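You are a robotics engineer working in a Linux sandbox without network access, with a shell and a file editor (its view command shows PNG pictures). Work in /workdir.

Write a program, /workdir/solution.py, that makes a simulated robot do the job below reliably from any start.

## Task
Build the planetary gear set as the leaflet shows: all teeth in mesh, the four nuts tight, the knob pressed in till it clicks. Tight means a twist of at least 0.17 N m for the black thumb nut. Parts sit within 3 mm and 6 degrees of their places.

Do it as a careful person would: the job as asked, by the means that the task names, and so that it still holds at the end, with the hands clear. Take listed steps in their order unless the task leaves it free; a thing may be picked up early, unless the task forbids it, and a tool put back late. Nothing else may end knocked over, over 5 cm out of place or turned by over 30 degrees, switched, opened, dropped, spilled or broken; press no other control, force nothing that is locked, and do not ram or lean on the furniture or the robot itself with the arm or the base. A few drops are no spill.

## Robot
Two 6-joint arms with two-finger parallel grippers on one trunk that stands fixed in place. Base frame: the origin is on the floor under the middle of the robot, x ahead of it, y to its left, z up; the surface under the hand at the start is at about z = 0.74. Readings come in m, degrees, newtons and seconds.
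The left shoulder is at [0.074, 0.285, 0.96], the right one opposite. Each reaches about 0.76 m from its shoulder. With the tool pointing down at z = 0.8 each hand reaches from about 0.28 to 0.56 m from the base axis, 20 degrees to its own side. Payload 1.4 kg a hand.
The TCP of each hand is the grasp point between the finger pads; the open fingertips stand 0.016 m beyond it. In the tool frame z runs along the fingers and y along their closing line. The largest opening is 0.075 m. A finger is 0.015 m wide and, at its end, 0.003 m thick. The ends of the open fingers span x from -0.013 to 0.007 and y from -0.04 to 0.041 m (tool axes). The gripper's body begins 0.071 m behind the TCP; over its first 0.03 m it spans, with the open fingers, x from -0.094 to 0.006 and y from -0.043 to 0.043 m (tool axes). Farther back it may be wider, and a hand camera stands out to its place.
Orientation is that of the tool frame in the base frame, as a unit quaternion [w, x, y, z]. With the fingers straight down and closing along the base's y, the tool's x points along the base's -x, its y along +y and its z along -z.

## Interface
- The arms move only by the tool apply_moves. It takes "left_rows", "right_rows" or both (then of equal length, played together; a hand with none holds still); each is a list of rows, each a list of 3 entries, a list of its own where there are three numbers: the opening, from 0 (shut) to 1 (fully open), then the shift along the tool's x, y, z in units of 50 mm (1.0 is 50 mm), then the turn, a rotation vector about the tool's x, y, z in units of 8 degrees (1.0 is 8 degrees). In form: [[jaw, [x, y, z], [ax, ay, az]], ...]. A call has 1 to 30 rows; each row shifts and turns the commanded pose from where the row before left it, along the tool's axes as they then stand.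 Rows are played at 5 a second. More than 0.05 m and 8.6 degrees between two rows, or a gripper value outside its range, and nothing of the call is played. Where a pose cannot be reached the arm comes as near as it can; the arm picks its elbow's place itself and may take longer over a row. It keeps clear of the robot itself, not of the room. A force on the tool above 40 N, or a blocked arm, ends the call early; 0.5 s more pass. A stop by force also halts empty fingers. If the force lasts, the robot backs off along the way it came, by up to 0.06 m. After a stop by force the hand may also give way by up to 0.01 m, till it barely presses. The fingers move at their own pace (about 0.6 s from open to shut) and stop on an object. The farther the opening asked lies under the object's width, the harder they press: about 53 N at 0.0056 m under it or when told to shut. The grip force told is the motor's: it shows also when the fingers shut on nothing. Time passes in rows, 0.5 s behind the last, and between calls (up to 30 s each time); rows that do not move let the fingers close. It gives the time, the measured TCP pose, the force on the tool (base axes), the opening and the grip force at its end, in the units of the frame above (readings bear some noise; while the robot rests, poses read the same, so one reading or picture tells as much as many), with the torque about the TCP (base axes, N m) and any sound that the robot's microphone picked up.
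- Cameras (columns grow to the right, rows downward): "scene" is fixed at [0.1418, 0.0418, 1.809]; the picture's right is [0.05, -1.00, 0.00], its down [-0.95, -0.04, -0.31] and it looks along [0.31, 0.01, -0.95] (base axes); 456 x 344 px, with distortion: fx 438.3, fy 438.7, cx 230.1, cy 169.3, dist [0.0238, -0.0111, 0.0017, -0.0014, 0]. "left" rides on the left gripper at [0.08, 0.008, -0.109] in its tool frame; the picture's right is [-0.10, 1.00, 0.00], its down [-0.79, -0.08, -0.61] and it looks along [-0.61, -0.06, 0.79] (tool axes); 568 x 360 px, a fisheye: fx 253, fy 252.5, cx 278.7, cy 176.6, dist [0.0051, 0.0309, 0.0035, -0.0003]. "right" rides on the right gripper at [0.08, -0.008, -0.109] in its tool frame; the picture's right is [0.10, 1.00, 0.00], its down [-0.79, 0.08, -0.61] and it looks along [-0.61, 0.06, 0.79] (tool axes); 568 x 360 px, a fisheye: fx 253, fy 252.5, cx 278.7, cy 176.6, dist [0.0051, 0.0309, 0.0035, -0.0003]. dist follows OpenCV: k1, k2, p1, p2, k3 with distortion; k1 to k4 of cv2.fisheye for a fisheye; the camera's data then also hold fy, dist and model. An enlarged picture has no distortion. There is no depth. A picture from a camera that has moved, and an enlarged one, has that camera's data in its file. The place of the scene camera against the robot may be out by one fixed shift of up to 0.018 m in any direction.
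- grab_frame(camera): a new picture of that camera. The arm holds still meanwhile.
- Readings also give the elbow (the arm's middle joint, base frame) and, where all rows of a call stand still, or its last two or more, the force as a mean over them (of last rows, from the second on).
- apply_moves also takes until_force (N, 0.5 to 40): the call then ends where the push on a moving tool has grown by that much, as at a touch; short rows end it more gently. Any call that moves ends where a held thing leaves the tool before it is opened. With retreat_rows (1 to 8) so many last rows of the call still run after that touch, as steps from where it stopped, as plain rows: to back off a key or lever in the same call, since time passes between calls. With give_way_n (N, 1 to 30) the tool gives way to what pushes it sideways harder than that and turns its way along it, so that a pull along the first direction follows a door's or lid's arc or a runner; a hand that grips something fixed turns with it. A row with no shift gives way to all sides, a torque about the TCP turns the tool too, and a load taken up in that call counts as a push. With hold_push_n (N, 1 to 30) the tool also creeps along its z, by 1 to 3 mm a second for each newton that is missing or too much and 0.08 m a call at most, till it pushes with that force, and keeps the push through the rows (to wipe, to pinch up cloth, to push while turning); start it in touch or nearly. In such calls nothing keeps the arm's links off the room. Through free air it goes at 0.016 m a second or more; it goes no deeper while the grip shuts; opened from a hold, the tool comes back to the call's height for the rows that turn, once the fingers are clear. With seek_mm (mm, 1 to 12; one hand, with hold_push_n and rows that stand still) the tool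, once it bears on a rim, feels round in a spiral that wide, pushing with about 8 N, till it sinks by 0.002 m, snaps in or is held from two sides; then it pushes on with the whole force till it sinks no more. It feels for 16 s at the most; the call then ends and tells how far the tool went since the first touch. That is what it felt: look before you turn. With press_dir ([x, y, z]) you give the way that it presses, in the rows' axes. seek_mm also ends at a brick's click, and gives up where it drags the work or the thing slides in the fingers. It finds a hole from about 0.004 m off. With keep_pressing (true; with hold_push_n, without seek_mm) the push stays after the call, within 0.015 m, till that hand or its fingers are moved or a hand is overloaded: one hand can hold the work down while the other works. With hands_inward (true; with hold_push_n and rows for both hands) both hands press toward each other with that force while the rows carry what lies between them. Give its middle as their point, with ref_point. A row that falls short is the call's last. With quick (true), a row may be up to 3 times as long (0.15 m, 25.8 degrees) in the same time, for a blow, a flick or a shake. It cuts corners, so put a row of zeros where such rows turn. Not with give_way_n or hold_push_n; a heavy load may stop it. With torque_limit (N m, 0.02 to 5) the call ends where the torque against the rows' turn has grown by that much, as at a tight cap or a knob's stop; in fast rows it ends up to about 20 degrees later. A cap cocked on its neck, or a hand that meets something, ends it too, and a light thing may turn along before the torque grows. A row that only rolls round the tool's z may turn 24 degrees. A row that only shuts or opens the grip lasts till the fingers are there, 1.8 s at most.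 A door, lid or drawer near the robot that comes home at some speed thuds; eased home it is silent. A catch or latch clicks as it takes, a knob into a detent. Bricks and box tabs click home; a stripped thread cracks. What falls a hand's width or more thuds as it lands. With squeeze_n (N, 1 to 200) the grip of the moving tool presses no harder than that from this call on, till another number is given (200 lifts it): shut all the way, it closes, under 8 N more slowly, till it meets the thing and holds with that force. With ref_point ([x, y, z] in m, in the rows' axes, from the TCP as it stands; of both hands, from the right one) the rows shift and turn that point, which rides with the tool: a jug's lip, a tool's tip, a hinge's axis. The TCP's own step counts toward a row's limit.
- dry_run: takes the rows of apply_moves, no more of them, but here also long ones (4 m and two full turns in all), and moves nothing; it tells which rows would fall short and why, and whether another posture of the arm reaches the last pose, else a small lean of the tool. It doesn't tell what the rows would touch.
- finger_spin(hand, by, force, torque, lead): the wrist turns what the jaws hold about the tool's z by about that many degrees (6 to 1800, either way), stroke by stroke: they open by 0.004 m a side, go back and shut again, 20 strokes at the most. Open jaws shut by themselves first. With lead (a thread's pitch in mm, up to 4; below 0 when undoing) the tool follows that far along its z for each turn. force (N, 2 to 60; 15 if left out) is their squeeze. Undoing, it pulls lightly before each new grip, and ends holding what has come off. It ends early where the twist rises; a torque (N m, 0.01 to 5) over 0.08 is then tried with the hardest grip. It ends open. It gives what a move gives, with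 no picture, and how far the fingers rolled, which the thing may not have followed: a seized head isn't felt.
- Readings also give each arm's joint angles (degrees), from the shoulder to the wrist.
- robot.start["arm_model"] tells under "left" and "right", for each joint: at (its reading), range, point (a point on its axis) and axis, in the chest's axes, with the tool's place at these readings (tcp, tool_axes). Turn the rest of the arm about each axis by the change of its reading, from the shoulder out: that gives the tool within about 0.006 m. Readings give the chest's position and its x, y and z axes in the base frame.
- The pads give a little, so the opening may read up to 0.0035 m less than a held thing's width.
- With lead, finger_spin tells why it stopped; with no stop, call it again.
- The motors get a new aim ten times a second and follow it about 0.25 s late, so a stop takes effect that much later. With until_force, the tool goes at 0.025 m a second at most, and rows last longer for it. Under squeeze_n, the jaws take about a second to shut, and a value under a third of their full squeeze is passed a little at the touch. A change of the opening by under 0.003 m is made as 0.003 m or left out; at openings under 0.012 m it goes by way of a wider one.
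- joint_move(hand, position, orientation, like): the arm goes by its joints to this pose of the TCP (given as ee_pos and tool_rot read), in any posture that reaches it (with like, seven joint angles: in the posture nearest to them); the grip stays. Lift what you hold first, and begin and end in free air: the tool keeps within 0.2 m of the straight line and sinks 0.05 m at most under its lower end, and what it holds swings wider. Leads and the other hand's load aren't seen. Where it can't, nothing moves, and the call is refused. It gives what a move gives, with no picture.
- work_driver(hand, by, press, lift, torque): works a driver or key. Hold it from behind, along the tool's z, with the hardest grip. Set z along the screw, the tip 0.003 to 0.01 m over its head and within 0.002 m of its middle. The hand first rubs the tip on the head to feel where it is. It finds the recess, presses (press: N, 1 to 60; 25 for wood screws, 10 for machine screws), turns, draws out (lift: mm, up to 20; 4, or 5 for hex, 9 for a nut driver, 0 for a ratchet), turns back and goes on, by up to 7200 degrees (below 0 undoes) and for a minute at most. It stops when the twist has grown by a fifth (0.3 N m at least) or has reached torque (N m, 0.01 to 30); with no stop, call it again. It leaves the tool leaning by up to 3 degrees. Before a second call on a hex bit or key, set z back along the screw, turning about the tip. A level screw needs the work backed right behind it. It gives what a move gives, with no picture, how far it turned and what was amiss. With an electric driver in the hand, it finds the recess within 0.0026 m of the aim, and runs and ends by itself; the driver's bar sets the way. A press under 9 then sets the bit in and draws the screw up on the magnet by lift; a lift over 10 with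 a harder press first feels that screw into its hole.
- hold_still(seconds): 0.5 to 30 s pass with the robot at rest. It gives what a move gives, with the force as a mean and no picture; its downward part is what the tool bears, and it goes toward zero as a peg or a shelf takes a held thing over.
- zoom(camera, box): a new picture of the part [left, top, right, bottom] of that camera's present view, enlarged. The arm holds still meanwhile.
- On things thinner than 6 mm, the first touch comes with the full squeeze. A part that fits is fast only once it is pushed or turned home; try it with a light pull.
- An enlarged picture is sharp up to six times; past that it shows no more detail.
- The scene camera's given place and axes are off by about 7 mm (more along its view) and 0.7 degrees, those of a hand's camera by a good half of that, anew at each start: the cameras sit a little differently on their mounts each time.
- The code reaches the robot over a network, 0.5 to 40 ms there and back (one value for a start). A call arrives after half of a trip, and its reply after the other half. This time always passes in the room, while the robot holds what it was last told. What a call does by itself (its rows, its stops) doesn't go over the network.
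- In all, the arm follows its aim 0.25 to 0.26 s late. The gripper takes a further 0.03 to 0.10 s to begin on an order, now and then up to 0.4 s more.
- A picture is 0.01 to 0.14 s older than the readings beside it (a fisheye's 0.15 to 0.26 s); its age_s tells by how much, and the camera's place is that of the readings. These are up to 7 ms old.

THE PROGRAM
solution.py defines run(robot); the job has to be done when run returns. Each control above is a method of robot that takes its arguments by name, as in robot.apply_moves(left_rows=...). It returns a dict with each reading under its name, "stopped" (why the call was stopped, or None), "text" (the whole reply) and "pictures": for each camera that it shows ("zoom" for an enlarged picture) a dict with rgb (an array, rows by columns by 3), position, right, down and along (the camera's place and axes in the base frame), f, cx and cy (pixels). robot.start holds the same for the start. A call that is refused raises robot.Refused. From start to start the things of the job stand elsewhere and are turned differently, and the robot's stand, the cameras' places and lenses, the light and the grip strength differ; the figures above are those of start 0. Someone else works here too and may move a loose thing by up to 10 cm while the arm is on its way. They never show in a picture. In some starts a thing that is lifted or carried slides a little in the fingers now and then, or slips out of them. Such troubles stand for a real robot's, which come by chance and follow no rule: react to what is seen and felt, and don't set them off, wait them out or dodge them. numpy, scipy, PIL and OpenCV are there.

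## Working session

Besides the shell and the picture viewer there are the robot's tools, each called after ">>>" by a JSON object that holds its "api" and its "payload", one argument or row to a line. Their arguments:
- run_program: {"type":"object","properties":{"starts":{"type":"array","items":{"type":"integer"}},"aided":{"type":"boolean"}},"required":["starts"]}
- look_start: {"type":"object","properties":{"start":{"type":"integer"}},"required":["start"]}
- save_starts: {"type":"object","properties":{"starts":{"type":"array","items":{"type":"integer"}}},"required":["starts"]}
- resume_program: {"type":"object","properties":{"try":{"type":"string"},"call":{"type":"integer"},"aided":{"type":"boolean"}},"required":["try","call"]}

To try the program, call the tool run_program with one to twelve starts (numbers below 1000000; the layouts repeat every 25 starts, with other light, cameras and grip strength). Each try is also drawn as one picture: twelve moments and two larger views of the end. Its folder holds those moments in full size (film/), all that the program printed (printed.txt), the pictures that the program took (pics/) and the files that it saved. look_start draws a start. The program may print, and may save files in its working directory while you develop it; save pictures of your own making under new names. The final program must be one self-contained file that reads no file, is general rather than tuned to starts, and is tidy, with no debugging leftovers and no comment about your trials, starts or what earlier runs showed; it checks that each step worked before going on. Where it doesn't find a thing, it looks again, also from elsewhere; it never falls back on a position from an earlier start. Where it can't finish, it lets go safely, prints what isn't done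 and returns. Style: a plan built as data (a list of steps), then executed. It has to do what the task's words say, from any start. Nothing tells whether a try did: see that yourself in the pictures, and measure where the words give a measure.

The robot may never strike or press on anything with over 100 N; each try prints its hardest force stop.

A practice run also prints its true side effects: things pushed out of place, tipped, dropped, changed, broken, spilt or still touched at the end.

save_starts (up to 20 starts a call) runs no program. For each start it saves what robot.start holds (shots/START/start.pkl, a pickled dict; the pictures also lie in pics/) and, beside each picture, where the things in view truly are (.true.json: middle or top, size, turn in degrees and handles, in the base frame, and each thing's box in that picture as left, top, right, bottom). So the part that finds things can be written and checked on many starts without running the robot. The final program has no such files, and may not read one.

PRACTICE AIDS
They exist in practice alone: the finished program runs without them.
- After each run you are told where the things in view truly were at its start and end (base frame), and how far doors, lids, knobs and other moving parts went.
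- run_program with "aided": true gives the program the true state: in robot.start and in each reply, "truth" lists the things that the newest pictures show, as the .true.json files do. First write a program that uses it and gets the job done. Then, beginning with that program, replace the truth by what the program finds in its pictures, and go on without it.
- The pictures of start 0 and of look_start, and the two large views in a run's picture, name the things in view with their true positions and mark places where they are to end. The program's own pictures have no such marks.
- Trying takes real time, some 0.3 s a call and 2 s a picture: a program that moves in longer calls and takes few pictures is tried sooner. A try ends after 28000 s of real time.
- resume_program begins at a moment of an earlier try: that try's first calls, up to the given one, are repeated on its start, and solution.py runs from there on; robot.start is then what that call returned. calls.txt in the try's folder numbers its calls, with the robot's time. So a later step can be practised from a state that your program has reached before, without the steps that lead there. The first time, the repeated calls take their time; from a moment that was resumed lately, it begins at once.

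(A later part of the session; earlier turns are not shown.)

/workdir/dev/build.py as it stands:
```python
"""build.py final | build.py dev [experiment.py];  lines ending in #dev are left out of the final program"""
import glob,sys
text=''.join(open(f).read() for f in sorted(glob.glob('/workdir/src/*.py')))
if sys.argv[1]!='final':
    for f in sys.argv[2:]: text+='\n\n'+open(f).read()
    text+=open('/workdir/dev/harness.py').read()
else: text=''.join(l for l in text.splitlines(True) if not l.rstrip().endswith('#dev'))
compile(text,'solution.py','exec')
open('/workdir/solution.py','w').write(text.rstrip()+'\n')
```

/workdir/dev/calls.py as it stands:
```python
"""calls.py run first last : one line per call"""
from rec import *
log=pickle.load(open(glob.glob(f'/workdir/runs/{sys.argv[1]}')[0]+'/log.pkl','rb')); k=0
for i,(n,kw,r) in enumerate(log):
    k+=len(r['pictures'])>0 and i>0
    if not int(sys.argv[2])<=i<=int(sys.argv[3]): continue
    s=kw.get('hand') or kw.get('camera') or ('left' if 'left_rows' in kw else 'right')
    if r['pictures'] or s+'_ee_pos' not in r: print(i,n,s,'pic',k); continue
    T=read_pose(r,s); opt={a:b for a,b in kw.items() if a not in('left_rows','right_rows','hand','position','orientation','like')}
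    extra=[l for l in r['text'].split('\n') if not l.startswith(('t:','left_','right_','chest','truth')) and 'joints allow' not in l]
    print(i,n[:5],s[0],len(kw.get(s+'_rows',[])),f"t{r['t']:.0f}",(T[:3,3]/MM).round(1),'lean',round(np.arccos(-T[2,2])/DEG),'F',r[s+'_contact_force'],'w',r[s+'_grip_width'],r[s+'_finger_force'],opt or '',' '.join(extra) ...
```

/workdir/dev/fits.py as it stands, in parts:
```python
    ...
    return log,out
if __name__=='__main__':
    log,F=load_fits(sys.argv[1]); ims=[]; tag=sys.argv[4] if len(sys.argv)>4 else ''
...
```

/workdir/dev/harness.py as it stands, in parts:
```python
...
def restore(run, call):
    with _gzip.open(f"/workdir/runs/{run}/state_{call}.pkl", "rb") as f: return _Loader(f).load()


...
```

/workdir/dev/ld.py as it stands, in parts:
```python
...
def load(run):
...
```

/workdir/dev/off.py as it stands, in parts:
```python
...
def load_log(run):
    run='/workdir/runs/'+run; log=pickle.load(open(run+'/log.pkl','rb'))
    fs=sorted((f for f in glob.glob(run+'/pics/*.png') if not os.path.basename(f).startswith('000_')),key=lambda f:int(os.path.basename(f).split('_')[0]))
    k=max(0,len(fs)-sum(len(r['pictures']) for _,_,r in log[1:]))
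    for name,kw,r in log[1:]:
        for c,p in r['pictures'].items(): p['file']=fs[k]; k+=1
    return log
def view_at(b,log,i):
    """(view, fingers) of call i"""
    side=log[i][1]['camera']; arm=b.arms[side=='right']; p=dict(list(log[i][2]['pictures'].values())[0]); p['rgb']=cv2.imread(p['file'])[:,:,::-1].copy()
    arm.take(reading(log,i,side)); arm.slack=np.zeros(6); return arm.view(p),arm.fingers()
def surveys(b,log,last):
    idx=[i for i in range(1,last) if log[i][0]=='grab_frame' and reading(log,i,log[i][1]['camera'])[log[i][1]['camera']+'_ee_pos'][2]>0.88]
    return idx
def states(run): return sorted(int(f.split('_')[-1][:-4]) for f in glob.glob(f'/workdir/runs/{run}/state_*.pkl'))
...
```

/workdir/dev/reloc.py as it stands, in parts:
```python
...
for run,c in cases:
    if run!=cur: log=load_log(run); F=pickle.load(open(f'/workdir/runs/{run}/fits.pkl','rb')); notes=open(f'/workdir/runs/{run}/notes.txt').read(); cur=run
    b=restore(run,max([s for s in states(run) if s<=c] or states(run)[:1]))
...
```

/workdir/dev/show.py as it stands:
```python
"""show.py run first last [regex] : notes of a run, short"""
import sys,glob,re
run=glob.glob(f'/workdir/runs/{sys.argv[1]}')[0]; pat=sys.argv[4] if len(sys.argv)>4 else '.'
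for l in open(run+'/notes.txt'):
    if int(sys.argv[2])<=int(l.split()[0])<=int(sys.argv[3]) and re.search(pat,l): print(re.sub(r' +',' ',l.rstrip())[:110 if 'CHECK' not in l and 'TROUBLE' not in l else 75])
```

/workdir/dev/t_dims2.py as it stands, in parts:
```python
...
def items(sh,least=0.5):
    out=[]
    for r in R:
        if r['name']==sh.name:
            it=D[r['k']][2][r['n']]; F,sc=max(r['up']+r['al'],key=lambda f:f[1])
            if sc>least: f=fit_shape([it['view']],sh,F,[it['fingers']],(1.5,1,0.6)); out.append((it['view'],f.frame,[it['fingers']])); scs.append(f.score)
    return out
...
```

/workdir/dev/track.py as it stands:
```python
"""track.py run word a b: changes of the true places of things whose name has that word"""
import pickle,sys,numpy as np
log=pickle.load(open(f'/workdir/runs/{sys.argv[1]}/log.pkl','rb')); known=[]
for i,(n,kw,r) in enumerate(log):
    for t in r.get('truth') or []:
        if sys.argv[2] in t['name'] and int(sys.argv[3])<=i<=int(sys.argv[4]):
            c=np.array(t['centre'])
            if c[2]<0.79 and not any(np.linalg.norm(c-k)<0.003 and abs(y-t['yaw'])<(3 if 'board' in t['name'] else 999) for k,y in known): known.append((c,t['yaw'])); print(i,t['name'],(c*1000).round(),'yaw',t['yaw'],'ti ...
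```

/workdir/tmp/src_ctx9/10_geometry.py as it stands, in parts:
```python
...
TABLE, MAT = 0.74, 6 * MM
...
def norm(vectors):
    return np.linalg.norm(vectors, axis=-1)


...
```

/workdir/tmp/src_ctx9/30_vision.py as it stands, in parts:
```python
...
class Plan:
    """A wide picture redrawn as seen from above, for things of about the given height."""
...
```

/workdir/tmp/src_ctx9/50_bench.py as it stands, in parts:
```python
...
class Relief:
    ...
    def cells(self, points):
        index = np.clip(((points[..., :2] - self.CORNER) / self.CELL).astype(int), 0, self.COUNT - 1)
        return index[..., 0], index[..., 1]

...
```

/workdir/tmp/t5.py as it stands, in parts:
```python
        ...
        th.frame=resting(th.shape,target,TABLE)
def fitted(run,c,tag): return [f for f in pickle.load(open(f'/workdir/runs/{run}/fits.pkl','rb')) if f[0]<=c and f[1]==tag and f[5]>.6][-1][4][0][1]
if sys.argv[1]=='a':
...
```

View /workdir/tmp/m.png

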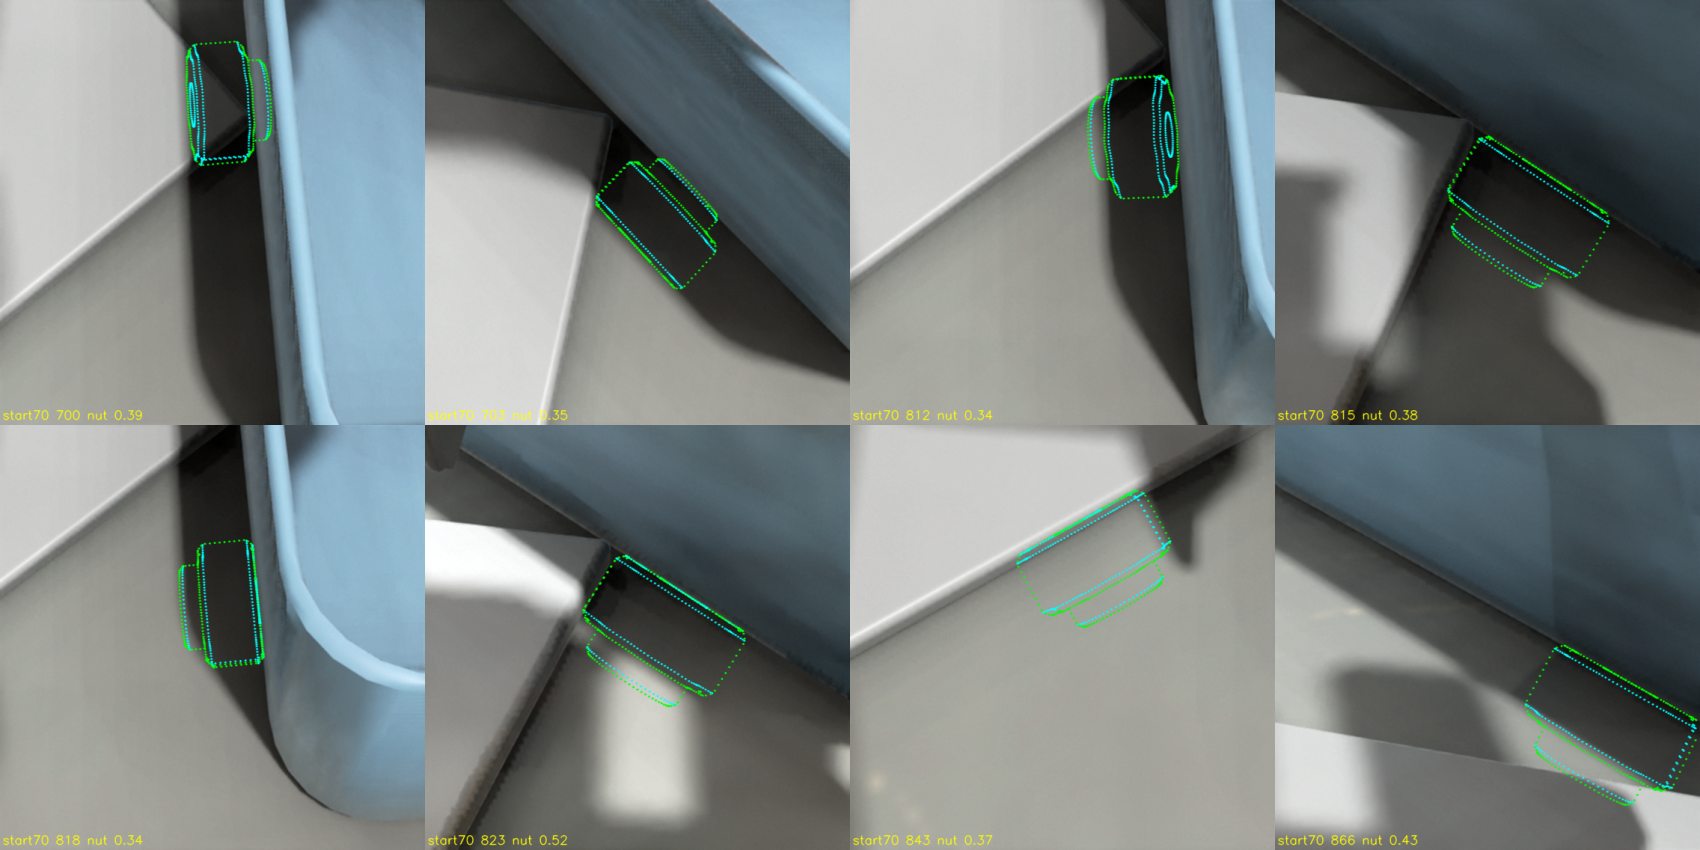

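```bash
cd /workdir && python dev/show.py 036_start70 44 80 'grip|pulled|base|settle' | head -20; python dev/track.py 036_start70 "gear base" 0 130; python dev/calls.py 036_start70 50 57;python dev/calls.py 036_start70 66 72; python - <<'EOF'
import sys; sys.path.insert(0,'/workdir/dev')
from off import *
log=load_log('036_start70')
idx=[i for i in range(1,125) if log[i][0] in('grab_frame',) and log[i][1]['camera']=='right']
print(idx)
ims=[cv2.imread('/workdir/runs/036_start70/pics/000_scene.png')]
for i in (idx[3],idx[-4]): ims.append(cv2.imread(list(log[i][2]['pictures'].values())[0]['file']))
for i in (57,58,60,72):
    if log[i][2]['pictures']: ims.append(cv2.imread(list(log[i][2]['pictures'].values())[0]['file']))
ims=[cv2.resize(i,(560,380)) for i in ims][:6]
while len(ims)<6: ims.append(ims[0]*0)
cv2.imwrite('/workdir/tmp/m.png',np.vstack([np.hstack(ims[:3]),np.hstack(ims[3:])]))
EOF
```

```text
54 base 0.82 [-0.6 -1.6 0.3 -0.0 -0.1 -0.2]
55 settle [0.7 -0.2 1.1 -0.3 -0.2 0.2]
56 grip [0.8 -0.1 1.1 -0.3 -0.2 0.1] width 7.40
63 base 0.81 [12.1 -33.1 -0.5 -0.1 0.4 31.1]
65 base 0.77 [1.3 -1.2 0.8 0.3 -0.3 0.1]
65 pulled [298.7 72.4 740.1] 33.69
68 base 0.79 [-0.7 3.7 0.4 0.2 0.2 0.3]
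69 settle [-2.2 -0.5 0.4 -0.1 0.4 -0.0]
70 settle [-0.4 0.6 1.5 0.2 -0.1 0.1]
71 grip [0.0 0.6 1.4 0.3 -0.1 0.3] width 7.40
79 base 0.81 [-7.2 2.6 1.2 -0.3 -0.1 17.5]
0 gear base [523.  89. 769.] yaw -88.0 tilt 0
57 gear base [305.  69. 770.] yaw -147.0 tilt 0
72 gear base [306.   2. 770.] yaw -130.0 tilt 0
50 grab_frame right pic 21
51 joint r 0 t110 [ 393.1 -335.5  932. ] lean 1 F [0.4, -0.2, -0.9] w 0.0751 0.0  
52 apply r 6 t112 [ 273.5 -406.6  962.1] lean 2 F [1.3, -0.1, 0.5] w 0.0751 0.0  
53 apply l 23 t117 [498.9  57.9 827.6] lean 3 F [-1.2, 0.8, 0.1] w 0.0237 0.1  
54 zoom left pic 22
55 apply l 21 t122 [496.   55.7 778.7] lean 2 F [0.0, 1.0, 1.2] w 0.0237 0.0  
56 apply l 1 t123 [495.7  55.5 778.7] lean 2 F [-0.3, 0.7, 0.6] w 0.0074 52.7  
57 apply l 20 t127 [261.3  66.6 771.6] lean 2 F [4.1, -1.1, -4.3] w 0.0074 52.8  
66 apply l 14 t149 [282.9 397.5 960.2] lean 2 F [-1.6, -0.3, -0.4] w 0.0747 0.1  
67 apply r 25 t155 [296.8  37.6 825.8] lean 1 F [-0.2, 0.1, -0.5] w 0.0237 0.1  
68 zoom right pic 25
69 apply r 20 t159 [298.4  42.6 781.2] lean 2 F [0.1, -0.6, 0.7] w 0.0237 0.1  
70 apply r 21 t164 [297.1  41.3 780.1] lean 1 F [0.1, 0.3, -0.3] w 0.0237 0.0  
71 apply r 1 t165 [296.2  41.6 780.2] lean 1 F [0.2, -2.0, 1.0] w 0.0074 52.5  
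72 apply r 8 t167 [307.  -33.1 773.1] lean 1 F [-1.5, 3.7, -4.6] w 0.0074 53.0  
[2, 10, 44, 46, 48, 50, 115, 117, 119, 121]
```

View /workdir/tmp/m.png

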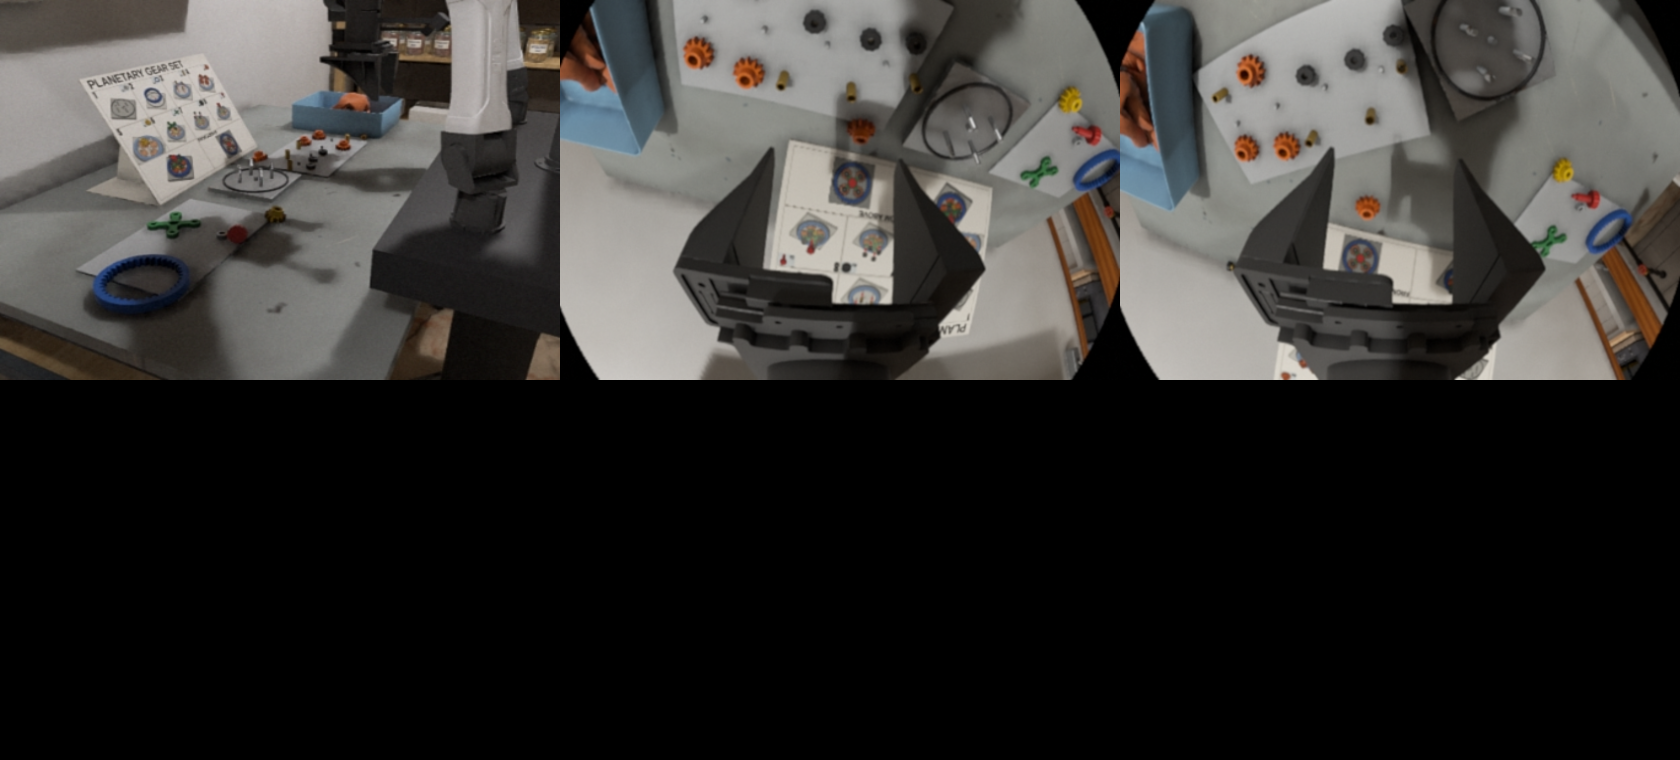

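```bash
cd /workdir && cat > tmp/t10.py <<'EOF'
import json,glob,numpy as np,pickle
def corners(t):
    a=np.radians(t['yaw']); R=np.array([[np.cos(a),-np.sin(a)],[np.sin(a),np.cos(a)]]); s=np.array(t['size'][:2])/2
    return np.array(t['centre'][:2])+np.array([[1,1],[1,-1],[-1,-1],[-1,1]])*s@R.T
for s in range(25):
    T={}
    for f in glob.glob(f'/workdir/shots/{s}/pics/*.true.json'):
        d=json.load(open(f)); d=d if isinstance(d,list) else d.get('things',d)
        for t in d: T[t['name']]=t
    if s==0: print(list(T), {k:T[k] for k in T if 'board' in k or 'base' in k})
    b=T.get('gear base'); out=[s,np.round(b['centre'][:2],3),b['yaw']]
    for k in T:
        if 'board' in k: c=corners(T[k]); out+=[k[:4],np.round(c[np.argsort(abs(c[:,1]-b['centre'][1]))[:2]]-b['centre'][:2],3).tolist()]
    print(*out)
EOF
python tmp/t10.py 2>&1 | cut -c1-900; grep -n "^BASE" -B3 -A6 src/20_shapes.py
```

```text
['gear base', 'ring gear', 'sun gear', 'cross bridge', 'brass bushing', 'planet gear', 'black thumb nut'] {'gear base': {'name': 'gear base', 'centre': [0.513, -0.01, 0.769], 'size': [0.15, 0.15, 0.059], 'yaw': -9.0, 'tilt': 0, 'foot_top_z': [0.74, 0.799], 'box': [223, 169, 314, 239]}}
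0 [ 0.513 -0.01 ] -9.0
1 [0.525 0.148] 57.0
2 [0.484 0.109] -88.0
3 [0.485 0.043] -86.0
4 [0.54  0.092] -84.0
5 [0.5 0. ] -90.0
6 [0.528 0.113] -87.0
7 [0.543 0.102] -84.0
8 [0.54  0.116] -89.0
9 [0.495 0.123] -90.0
10 [0.585 0.05 ] -90.0
11 [0.506 0.098] -90.0
12 [0.54  0.113] -6.0
13 [0.517 0.093] -91.0
14 [0.496 0.119] -93.0
15 [0.544 0.139] -98.0
16 [0.506 0.158] -102.0
17 [0.512 0.099] -78.0
18 [0.551 0.039] 4.0
19 [0.481 0.01 ] -94.0
20 [0.523 0.09 ] -88.0
21 [0.523 0.118] -92.0
22 [0.515 0.119] -92.0
23 [0.5  0.05] -90.0
24 [0.551 0.061] -4.0
221-
222-PLATE, STUD_TOP = 14, 59
223-STUDS = [36 * MM * flat((k + 0.5) * np.pi / 2) for k in range(4)]
224:BASE, RING, BRIDGE = base_shape(), ring_shape(), bridge_shape()
225-PLANET, SUN = gear_shape("planet", "orange", 6.5), gear_shape("sun", "yellow", 4.3)
226-STUD = Shape("stud", "steel", [Piece("steel", post(0, STUD_TOP, 4, 0, 1))])
227-BUSHING = Shape("bushing", "brass", [Piece("brass", post(0, 26, 6.17, 0.35, 0.35), post(0, 26, 4.3, -0.35, -0.35), 40)])
228-NUT = Shape("nut", "slate", [Piece("slate", fluted(4, 15, 12, 1.07, 10, 1.05), post(4, 15, 4.3), 60),
229-                             Piece("brass", post(0, 4, 8, 0.7), post(0, 4, 4.3, -0.7))], 36 * DEG)
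230-KNOB = Shape("knob", "red", [Piece("red", fluted(41.3, 56.4, 17, 0.95, 14, 1.6), count=84),
```

```bash
cd /workdir && grep -h "board" -r runs/036_start70/*.txt runs/036_start70/*.json 2>/dev/null | head -3 | cut -c1-300; ls runs/036_start70 | grep -v state_; cat > tmp/t11.py <<'EOF'
import pickle,glob,numpy as np
for run in sorted(glob.glob('/workdir/runs/03[346]_start*')):
    log=pickle.load(open(run+'/log.pkl','rb')); L=[l.split() for l in open(run+'/notes.txt')]
    end=int(next(l[0] for l in L if l[1]=='CHECKPOINT'))
    def things(rng):
        out={}
        for i in rng:
            seen={}
            for t in log[i][2].get('truth') or []: seen.setdefault(t['name'],[]).append(t)
            for k,v in seen.items():
                if len(v)>=len(out.get(k,[])): out[k]=v
        return out
    a,b=things(range(0,52)),things(range(end-22,end))
    mv=[[],[]]
    for k in a:
        if k in b and 'base' not in k:
            for t in a[k]:
                d=min(np.linalg.norm(np.array(t['centre'])-u['centre']) for u in b[k]); mv[t['centre'][1]<a['gear base'][0]['centre'][1]].append(d*1000)
    ys=[(i,t['centre'][1],t['yaw']) for i in range(end) for t in log[i][2].get('truth') or [] if t['name']=='gear base']
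    first=next(y for y in ys if abs(y[1]-ys[0][1])>0.001 or y[2]!=ys[0][2])
    print(run[-2:],int(run[-2:])%25,'y %.0f dy %.0f yaw %.0f turn %.0f'%(ys[0][1]*1000,(first[1]-ys[0][1])*1000,(ys[0][2]+45)%90-45,(first[2]-ys[0][2]+180)%360-180),'left',np.sort(mv[0]).round()[::-1].astype(int),'right',np.sort(mv[1]).round()[::-1][:8].astype(int))
EOF
python tmp/t11.py | sort -k2 -n
```

```text
calls.txt
film
film.png
fits.pkl
log.pkl
notes.txt
pics
printed.txt
solution.py
25 0 y -10 dy 1 yaw -9 turn -51 left [0 0 0] right [7 6 6 6 5 5 5 4]
26 1 y 148 dy -7 yaw -33 turn -2 left [0 0 0] right [21 20 19 19 19 18 16 16]
51 1 y 148 dy -1 yaw -33 turn 6 left [0 0 0] right [17 17 16 16 16 15 14 14]
27 2 y 109 dy 10 yaw 2 turn 5 left [1 1 1] right [0 0 0 0 0 0 0 0]
53 3 y 43 dy 4 yaw 4 turn -6 left [0 0 0] right [0 0 0 0 0 0 0 0]
29 4 y 92 dy -10 yaw 6 turn 47 left [1 0 0] right [0 0 0 0 0 0 0 0]
30 5 y 0 dy -10 yaw 0 turn -50 left [0 0 0] right [101   7   6   6   6   5   5   5]
55 5 y 0 dy 22 yaw 0 turn -9 left [0 0 0] right [0 0 0 0 0 0 0 0]
31 6 y 113 dy 2 yaw 3 turn -12 left [0 0 0] right [0 0 0 0 0 0 0 0]
32 7 y 102 dy -22 yaw 6 turn 36 left [2 2 1] right [0 0 0 0 0 0 0 0]
33 8 y 116 dy -9 yaw 1 turn -36 left [0 0 0] right [27  0  0  0  0  0  0  0]
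58 8 y 116 dy -10 yaw 1 turn -37 left [0 0 0] right [23  0  0  0  0  0  0  0]
34 9 y 123 dy 7 yaw 0 turn -13 left [1 1 1] right [0 0 0 0 0 0 0 0]
35 10 y 50 dy 13 yaw 0 turn -5 left [0 0 0] right [0 0 0 0 0 0 0 0]
60 10 y 50 dy 15 yaw 0 turn -1 left [0 0 0] right [0 0 0 0 0 0 0 0]
36 11 y 98 dy -15 yaw 0 turn -22 left [0 0 0] right [5 1 0 0 0 0 0 0]
37 12 y 113 dy 6 yaw -6 turn -13 left [0 0 0] right [0 0 0 0 0 0 0 0]
38 13 y 93 dy 15 yaw -1 turn 8 left [0 0 0] right [0 0 0 0 0 0 0 0]
39 14 y 119 dy -2 yaw -3 turn -21 left [0 0 0] right [0 0 0 0 0 0 0 0]
40 15 y 140 dy -12 yaw -8 turn -15 left [0 0 0] right [0 0 0 0 0 0 0 0]
41 16 y 158 dy 0 yaw -11 turn -1 left [0 0 0] right [11 10 10  9  9  9  9  8]
66 16 y 158 dy 11 yaw -12 turn -2 left [0 0 0] right [8 1 1 1 1 1 1 1]
42 17 y 99 dy -17 yaw 12 turn 41 left [0 0 0] right [0 0 0 0 0 0 0 0]
67 17 y 99 dy -1 yaw 12 turn 0 left [0 0 0] right [0 0 0 0 0 0 0 0]
43 18 y 39 dy -36 yaw 4 turn -65 left [0 0 0] right [104  25  24  24  24  23  22  22]
44 19 y 10 dy 11 yaw -4 turn 14 left [0 0 0] right [0 0 0 0 0 0 0 0]
69 19 y 10 dy 12 yaw -4 turn 11 left [0 0 0] right [0 0 0 0 0 0 0 0]
45 20 y 90 dy -8 yaw 2 turn -37 left [0 0 0] right [19 13 12 11 11 11 10  9]
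70 20 y 89 dy -20 yaw 2 turn -59 left [0 0 0] right [159 110  89  88  79  54  47  36]
46 21 y 118 dy -8 yaw -2 turn 1 left [0 0 0] right [0 0 0 0 0 0 0 0]
71 21 y 118 dy 2 yaw -2 turn -8 left [0 0 0] right [0 0 0 0 0 0 0 0]
47 22 y 119 dy 4 yaw -2 turn -12 left [0 0 0] right [15  4  4  4  4  4  3  3]
48 23 y 50 dy 9 yaw 0 turn -5 left [0 0 0] right [0 0 0 0 0 0 0 0]
73 23 y 50 dy 7 yaw 0 turn -3 left [0 0 0] right [0 0 0 0 0 0 0 0]
49 24 y 61 dy -8 yaw -4 turn -11 left [0 0 0] right [0 0 0 0 0 0 0 0]
74 24 y 61 dy -5 yaw -4 turn -13 left [0 0 0] right [0 0 0 0 0 0 0 0]
```

```bash
cd /workdir && sed -n 343,351p src/30_vision.py; cat > tmp/t12.py <<'EOF'
import sys; sys.path.insert(0,'/workdir/dev')
from off import *
def first_survey(run):
    log=load_log(run); b=restore(run,states(run)[0])
    grip=next(int(l.split()[0]) for l in open(f'/workdir/runs/{run}/notes.txt') if l.split()[1]=='grip')
    idx=surveys(b,log,grip)[-8:]
    base=[f for f in pickle.load(open(f'/workdir/runs/{run}/fits.pkl','rb')) if f[0]<grip and f[1]=='base'][-1][4][0][1]
    return b,[view_at(b,log,i) for i in idx],base
def strip(views,base):
    xs,ys=np.arange(-0.13,0.06,0.002),np.arange(-0.2,0.2001,0.002)
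    pts=np.stack(np.broadcast_arrays(base[0,3]+xs[:,None],base[1,3]+ys,TABLE+MAT),-1); ims=[]
    for view,f in views:
        plan=Plan(view,TABLE+MAT,f); cells=np.float32((pts-plan.points[0,0])[...,:2]/Plan.STEP)
        light=np.float32(np.where(plan.valid,np.log(plan.rgb.mean(-1)+10),np.nan))
        ims.append(cv2.remap(light,cells[...,1],cells[...,0],cv2.INTER_NEAREST,borderMode=cv2.BORDER_CONSTANT,borderValue=np.nan))
    return np.array(ims)
if __name__=='__main__':
    out=[]
    for run in sys.argv[1:]:
        b,views,base=first_survey(run); im=np.nanmax(strip(views,base),0); im=np.exp(np.nan_to_num(im,nan=0))
        im=cv2.resize(np.uint8(np.clip(im,0,255))[::-1,::-1],None,fx=2,fy=2); cv2.putText(im,run[-2:],(5,15),0,0.5,255); out.append(im)
    cv2.imwrite('/workdir/tmp/m.png',np.vstack([np.hstack(out[k:k+4]) for k in range(0,len(out),4)]))
EOF
OMP_NUM_THREADS=1 python tmp/t12.py 036_start{70,51,60,67,71,66,73,74,55,69,53,58} 034_start{25,27,32,43} 2>&1 | grep -v Warn | tail -3
```

```text
class Plan:
    """A wide picture redrawn as seen from above, for things of about the given height."""
    STEP = 1.25 * MM

    def __init__(self, view, height, fingers):
        span = np.arange(-0.3, 0.3, self.STEP)
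        middle = view.eye + unit(view.frame[:3, 2] * [1, 1, 0]) * 0.12
        self.points = np.stack(np.broadcast_arrays(middle[0] + span[:, None], middle[1] + span, height), -1)
        pixels = view.project(self.points).astype(np.float32)
```

View /workdir/tmp/m.png

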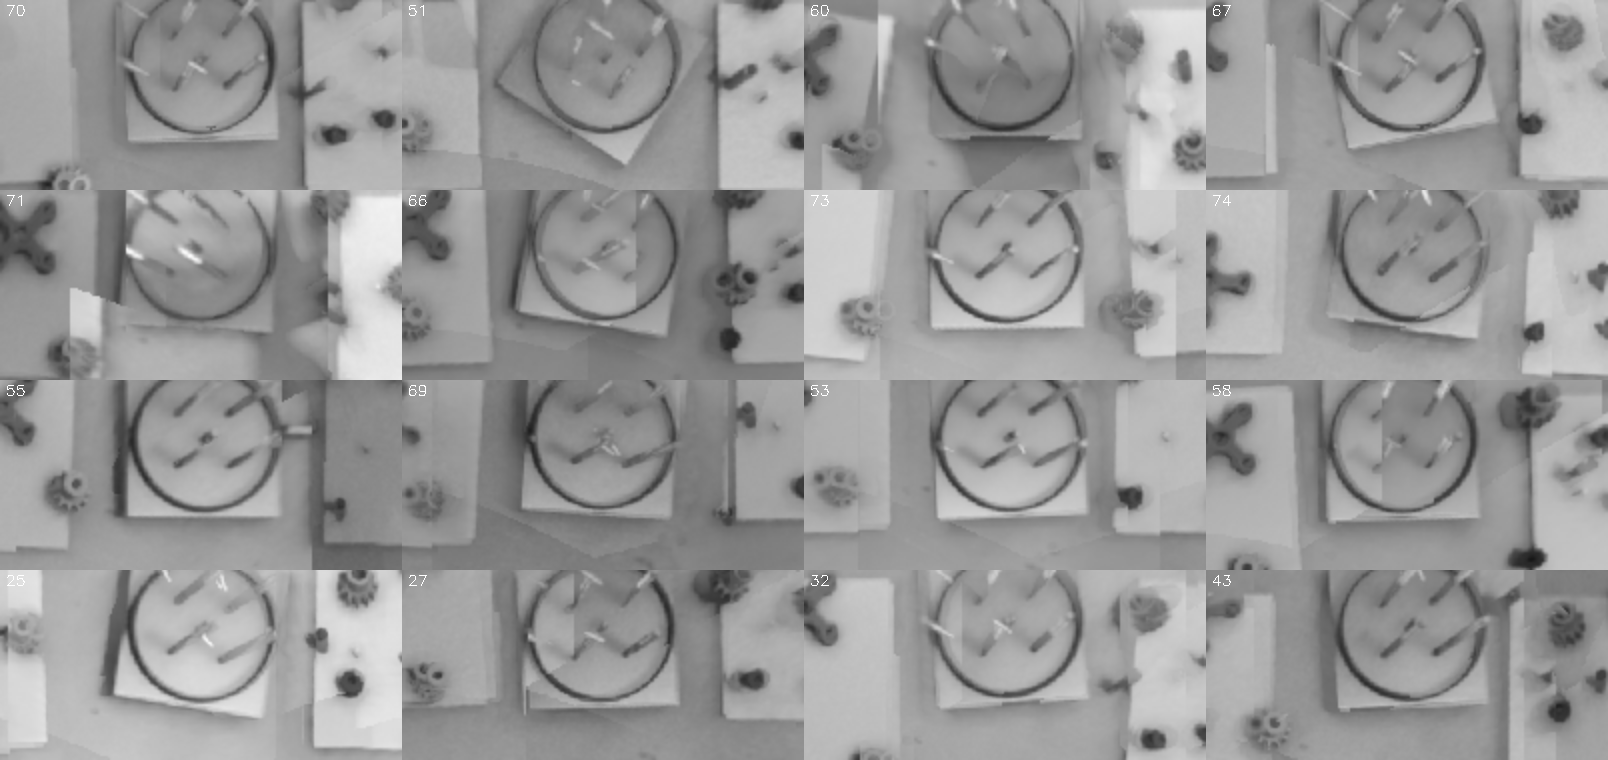

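```bash
cd /workdir && cat > dev/troubles.py <<'EOF'
"""troubles.py glob n [regex]: the n notes before each TROUBLE"""
import sys,glob,re
for run in sorted(glob.glob('/workdir/runs/'+sys.argv[1])):
    L=[re.sub(r' +',' ',l.rstrip()) for l in open(run+'/notes.txt') if not re.search('CHECK|gear|held tight',l)]; c=0
    for k,l in enumerate(L):
        if 'TROUBLE' in l and re.search(sys.argv[3] if len(sys.argv)>3 else '.',l) and (c:=c+1)<4:
            print('==',run[-7:]); [print(x[:95]) for x in L[max(0,k-int(sys.argv[2])):k]]; print(re.sub(r' ri\(.*','',l))
EOF
python dev/troubles.py '036_start*' 4 'not gripped|left the|where it was'; python dev/troubles.py '036_start*' 22 'its place'; python dev/troubles.py '036_start*' 14 'lined'
```

```text
== start51
712 put nut [329.5 -227.2 742.5] tilt 20.29 lean 35.66 [-0.5 0.5 2.5]
718 seen nut 0.65 tilt 9.81 [327.8 -224.5 750.2] moved [-2.9 5.0 0.7]
718 grasp nut right fit lean 9.81 in part 0.00 roll 0.00 open 39.50
720 seen nut 0.86 tilt 0.00 [328.0 -222.8 746.7] moved [0.1 1.7 -3.5]
720 TROUBLE the nut is not where it was
== start53
221 grasp bushing right stand lean 45.00 in part 45.00 roll 0.00 open 28.30
223 seen bushing 0.52 tilt 90.00 [596.0 -308.1 744.7] moved [-2.0 1.1 0.4]
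224 settle [0.9 0.9 0.1 0.1 -0.3 0.4]
225 grip [0.1 0.8 0.1 0.1 0.2 0.4] width 11.00
228 TROUBLE the bushing has left the fingers
== start53
264 put bushing [334.4 -310.3 746.0] tilt 89.66 lean 0.38 [-0.5 -0.8 3.7]
269 seen bushing 0.98 tilt 90.00 [327.7 -299.2 744.8] moved [-0.1 -0.2 -1.3]
269 grasp bushing left stand lean 45.00 in part 45.00 roll 0.00 open 28.30
274 seen bushing 0.05 tilt 60.14 [309.4 -266.0 753.9] moved [-18.3 33.2 9.1]
274 TROUBLE the bushing is not where it was
== start53
321 grasp bushing right fit lean 0.00 in part 0.00 roll 0.00 open 28.30
324 seen bushing 0.85 tilt 0.00 [332.1 -299.6 753.2] moved [-0.4 0.3 -0.3]
325 settle [0.4 -0.5 0.2 -0.3 -0.1 0.2]
326 grip [1.0 -0.4 0.7 -0.2 -0.2 0.5] width 11.00
328 TROUBLE the bushing has left the fingers
== start55
246 put bushing [338.0 238.2 745.9] tilt 89.44 lean 0.21 [-0.2 0.6 5.1]
251 seen bushing 0.83 tilt 90.00 [327.9 228.3 746.6] moved [-0.2 -1.5 0.6]
251 grasp bushing right stand lean 45.00 in part 45.00 roll 0.00 open 28.30
256 seen bushing 0.08 tilt 29.21 [314.5 215.5 758.9] moved [-13.3 -12.7 12.3]
256 TROUBLE the bushing is not where it was
== start58
153 grasp bushing right fit lean 0.00 in part 0.00 roll 0.00 open 28.30
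155 seen bushing 0.81 tilt 0.00 [425.1 -313.6 759.8] moved [-0.6 0.6 0.6]
156 settle [-0.3 1.3 -0.8 0.4 0.1 -0.2]
157 grip [0.5 1.3 0.2 0.3 -0.1 -0.2] width 10.90
160 TROUBLE the bushing has left the fingers
== start60
384 settle [-2.1 -0.7 -2.9 0.1 0.5 -0.0]
385 settle [-1.9 -0.3 -1.1 -0.1 0.5 -0.6]
386 settle [0.4 -0.2 1.7 0.0 0.0 0.1]
387 grip [-0.2 -0.1 1.6 0.0 0.2 0.3] width 27.40
390 TROUBLE the planet was not gripped
== start67
326 grasp planet right fit lean 0.00 in part 0.00 roll 0.00 open 38.00
328 seen planet 0.81 tilt 0.00 [554.6 -144.0 757.2] moved [-0.4 0.5 0.1]
329 settle [-0.2 1.2 -0.5 -0.1 0.0 0.5]
330 grip [0.4 1.6 0.7 -0.1 -0.1 0.5] width 0.00
333 TROUBLE the planet was not gripped
== start69
485 STEP 10 bridge
488 seen bridge 0.66 tilt 0.00 [503.6 234.4 749.7] moved [5.4 -4.8 -0.3]
488 grasp bridge left fit lean 0.00 in part 0.00 roll 0.00 open 38.00
490 seen bridge 0.16 tilt 0.00 [500.3 263.2 748.9] moved [-3.3 28.8 -0.8]
490 TROUBLE the bridge is not where it was
== start58
327 sink 18 turn 4 at 25.07 [-0.2 -0.7 -0.1 0.6 3.9] [-1.0 0.1 2.5]
328 sink 18 turn -9 at 25.08 [-1.4 -0.3 -0.0 -0.2 -8.7] [0.4 0.9 3.4]
329 sink 18 turn 9 at 24.82 [-0.8 -0.1 -0.5 0.6 8.6] [-1.7 -0.1 5.0]
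331 sink 18 turn -15 at 25.10 [-0.9 -0.9 -0.0 -0.3 -14.7] [0.4 1.2 3.8]
333 sink 18 turn 15 at 25.05 [-1.6 0.4 -0.3 -0.2 14.5] [0.8 0.1 4.8]
336 sink 18 turn 0 at 29.05 [-1.2 -0.0 -0.4 -0.6 -0.3] [0.0 -1.0 8.3]
337 sink 18 turn 0 at 29.38 [-1.4 0.2 -0.4 -0.5 -0.3] [1.2 0.3 6.7]
338 sink 18 turn -4 at 29.07 [-1.8 -0.1 -0.6 -0.4 -3.6] [-0.7 -1.9 6.7]
339 sink 18 turn 4 at 28.63 [-1.0 0.4 -0.5 0.2 3.6] [0.2 0.1 9.4]
340 sink 18 turn -9 at 28.86 [-2.3 0.3 -0.4 -0.7 -8.6] [1.6 0.0 7.2]
341 sink 18 turn 9 at 28.50 [-0.4 1.3 -0.7 0.2 8.2] [-0.3 -0.7 9.9]
343 sink 18 turn -15 at 28.82 [-0.9 0.3 -0.0 -0.9 -14.7] [0.7 -0.3 7.7]
345 sink 18 turn 15 at 19.77 [-2.3 0.6 -0.8 -0.4 14.2] [0.6 0.9 4.9]
346 sink 18 turn 15 at 18.16 [-3.0 0.4 -0.9 -0.3 14.8] [-0.3 -1.2 10.2]
349 sink 18 turn 0 at 19.21 [-2.1 0.2 -0.9 -0.7 -0.1] [0.7 0.7 4.5]
350 sink 18 turn 0 at 17.19 [-2.0 -0.1 -1.3 -0.4 -0.1] [-1.1 -0.9 12.5]
351 sink 15.50 turn 0 at 18.18 [-1.5 0.6 -1.0 -0.7 -0.2] [0.4 -0.1 3.6]
352 sink 15.50 turn 0 at 18.16 [-1.5 0.7 -0.8 -0.8 -0.2] [1.0 0.9 2.6]
353 sink 15.50 turn -4 at 17.92 [-2.0 0.6 -0.8 -0.8 -3.7] [-0.3 -0.7 2.6]
354 sink 15.50 turn 4 at 17.31 [-0.8 0.5 -0.7 -0.2 3.5] [0.6 -1.6 4.3]
359 base 0.62 [-0.6 0.2 1.0 0.0 0.1 0.2]
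360 placed 0.61 [0.2 0.3 4.3 0.8 -0.4 -2.1]
360 TROUBLE the planet is not in its place
== start66
924 settle [-5.3 3.9 -6.5 0.7 0.9 0.2]
925 settle [-4.6 3.3 -6.3 0.8 0.7 -0.2]
926 sink 35.50 turn 0 at 47.64 [15.8 -18.8 -3.9 -2.9 -0.4] [-0.4 -0.4 7.4]
927 sink 35.50 turn 0 at 43.31 [4.2 -7.1 -1.8 -0.7 -0.7] [1.1 -1.8 -1.1]
928 sink 35.50 turn 0 at 38.71 [3.9 -6.5 -1.8 -0.7 -0.7] [0.7 -1.9 0.7]
929 sink 35.50 turn 0 at 35.56 [3.9 -6.6 -1.7 -0.7 -0.7] [0.5 -1.6 3.8]
930 sink 35.50 turn 0 at 35.12 [4.2 -6.7 -1.8 -0.7 -0.7] [-0.6 -0.8 6.6]
931 sink 35 turn 0 at 35.13 [5.3 -7.6 -1.7 -0.6 -0.7] [-1.7 0.3 2.7]
932 sink 35 turn 0 at 35.41 [4.8 -7.2 -2.0 -0.9 -0.7] [0.1 -2.1 3.2]
933 sink 35 turn -5 at 34.83 [4.1 -7.6 -1.9 -0.8 -5.1] [-0.9 -1.0 5.0]
934 sink 32.50 turn 0 at 34.55 [5.5 -8.9 -2.0 -0.5 -0.4] [0.4 0.1 4.9]
935 sink 32.50 turn 0 at 35.18 [6.3 -7.4 -2.3 -1.3 0.1] [0.9 -1.7 2.7]
936 sink 32.50 turn -5 at 34.50 [4.7 -8.1 -1.8 -0.9 -5.3] [-0.5 -1.2 4.3]
937 sink 32.50 turn 5 at 34.97 [7.1 -7.5 -2.3 -1.0 4.5] [-0.1 -1.7 2.7]
942 base 0.49 [-0.6 -0.6 0.3 -0.0 -0.2 -0.2]
943 placed 0.25 [1.5 1.0 15.2 -1.2 -2.7 1.3]
946 base 0.64 [0.3 -0.0 -0.4 0.1 0.0 -0.0]
947 placed 0.08 [0.0 -0.4 -4.6 -0.8 -0.2 3.7]
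949 base 0.58 [1.1 0.7 -0.8 -0.0 0.1 0.1]
950 placed 0.12 [0.4 0.1 6.5 0.6 -0.6 2.5]
952 base 0.60 [-0.8 -1.3 -0.1 0.1 -0.0 0.1]
953 placed 0.14 [0.4 -0.3 -3.5 -1.0 -0.6 -4.1]
953 TROUBLE the knob is not in its place
== start69
595 settle [-18.9 -26.6 31.6 -9.6 7.1 0.3]
596 settle [-20.4 -29.4 26.0 -10.1 7.4 0.0]
597 base 0.60 [-0.9 -1.5 1.7 -0.5 0.2 0.0]
597 miss [-21.2 -30.9 25.6 -10.1 7.4 -0.0] TRUE [-19.8 -29.6] foot 34 tilt 11
597 settle [-21.2 -30.9 25.6 -10.1 7.4 -0.0]
598 settle [-21.1 -30.0 26.6 -10.0 7.2 -0.2]
599 settle [-23.3 -31.5 24.3 -10.9 7.8 0.1]
600 settle [-21.5 -29.8 30.9 -10.5 7.4 0.1]
601 base 0.60 [1.0 1.7 2.1 -0.4 0.1 -0.0]
601 miss [-20.6 -28.1 31.5 -10.4 7.3 -0.0] TRUE [-19.8 -28.6] foot 29 tilt 11
601 settle [-20.6 -28.1 31.5 -10.4 7.3 -0.0]
602 settle [-21.7 -29.7 26.9 -10.5 7.9 -0.1]
603 settle [-19.2 -28.7 28.4 -10.5 7.2 -0.1]
604 settle [-19.8 -27.6 31.9 -10.0 7.3 -0.2]
604 TROUBLE the nut could not be lined up
```

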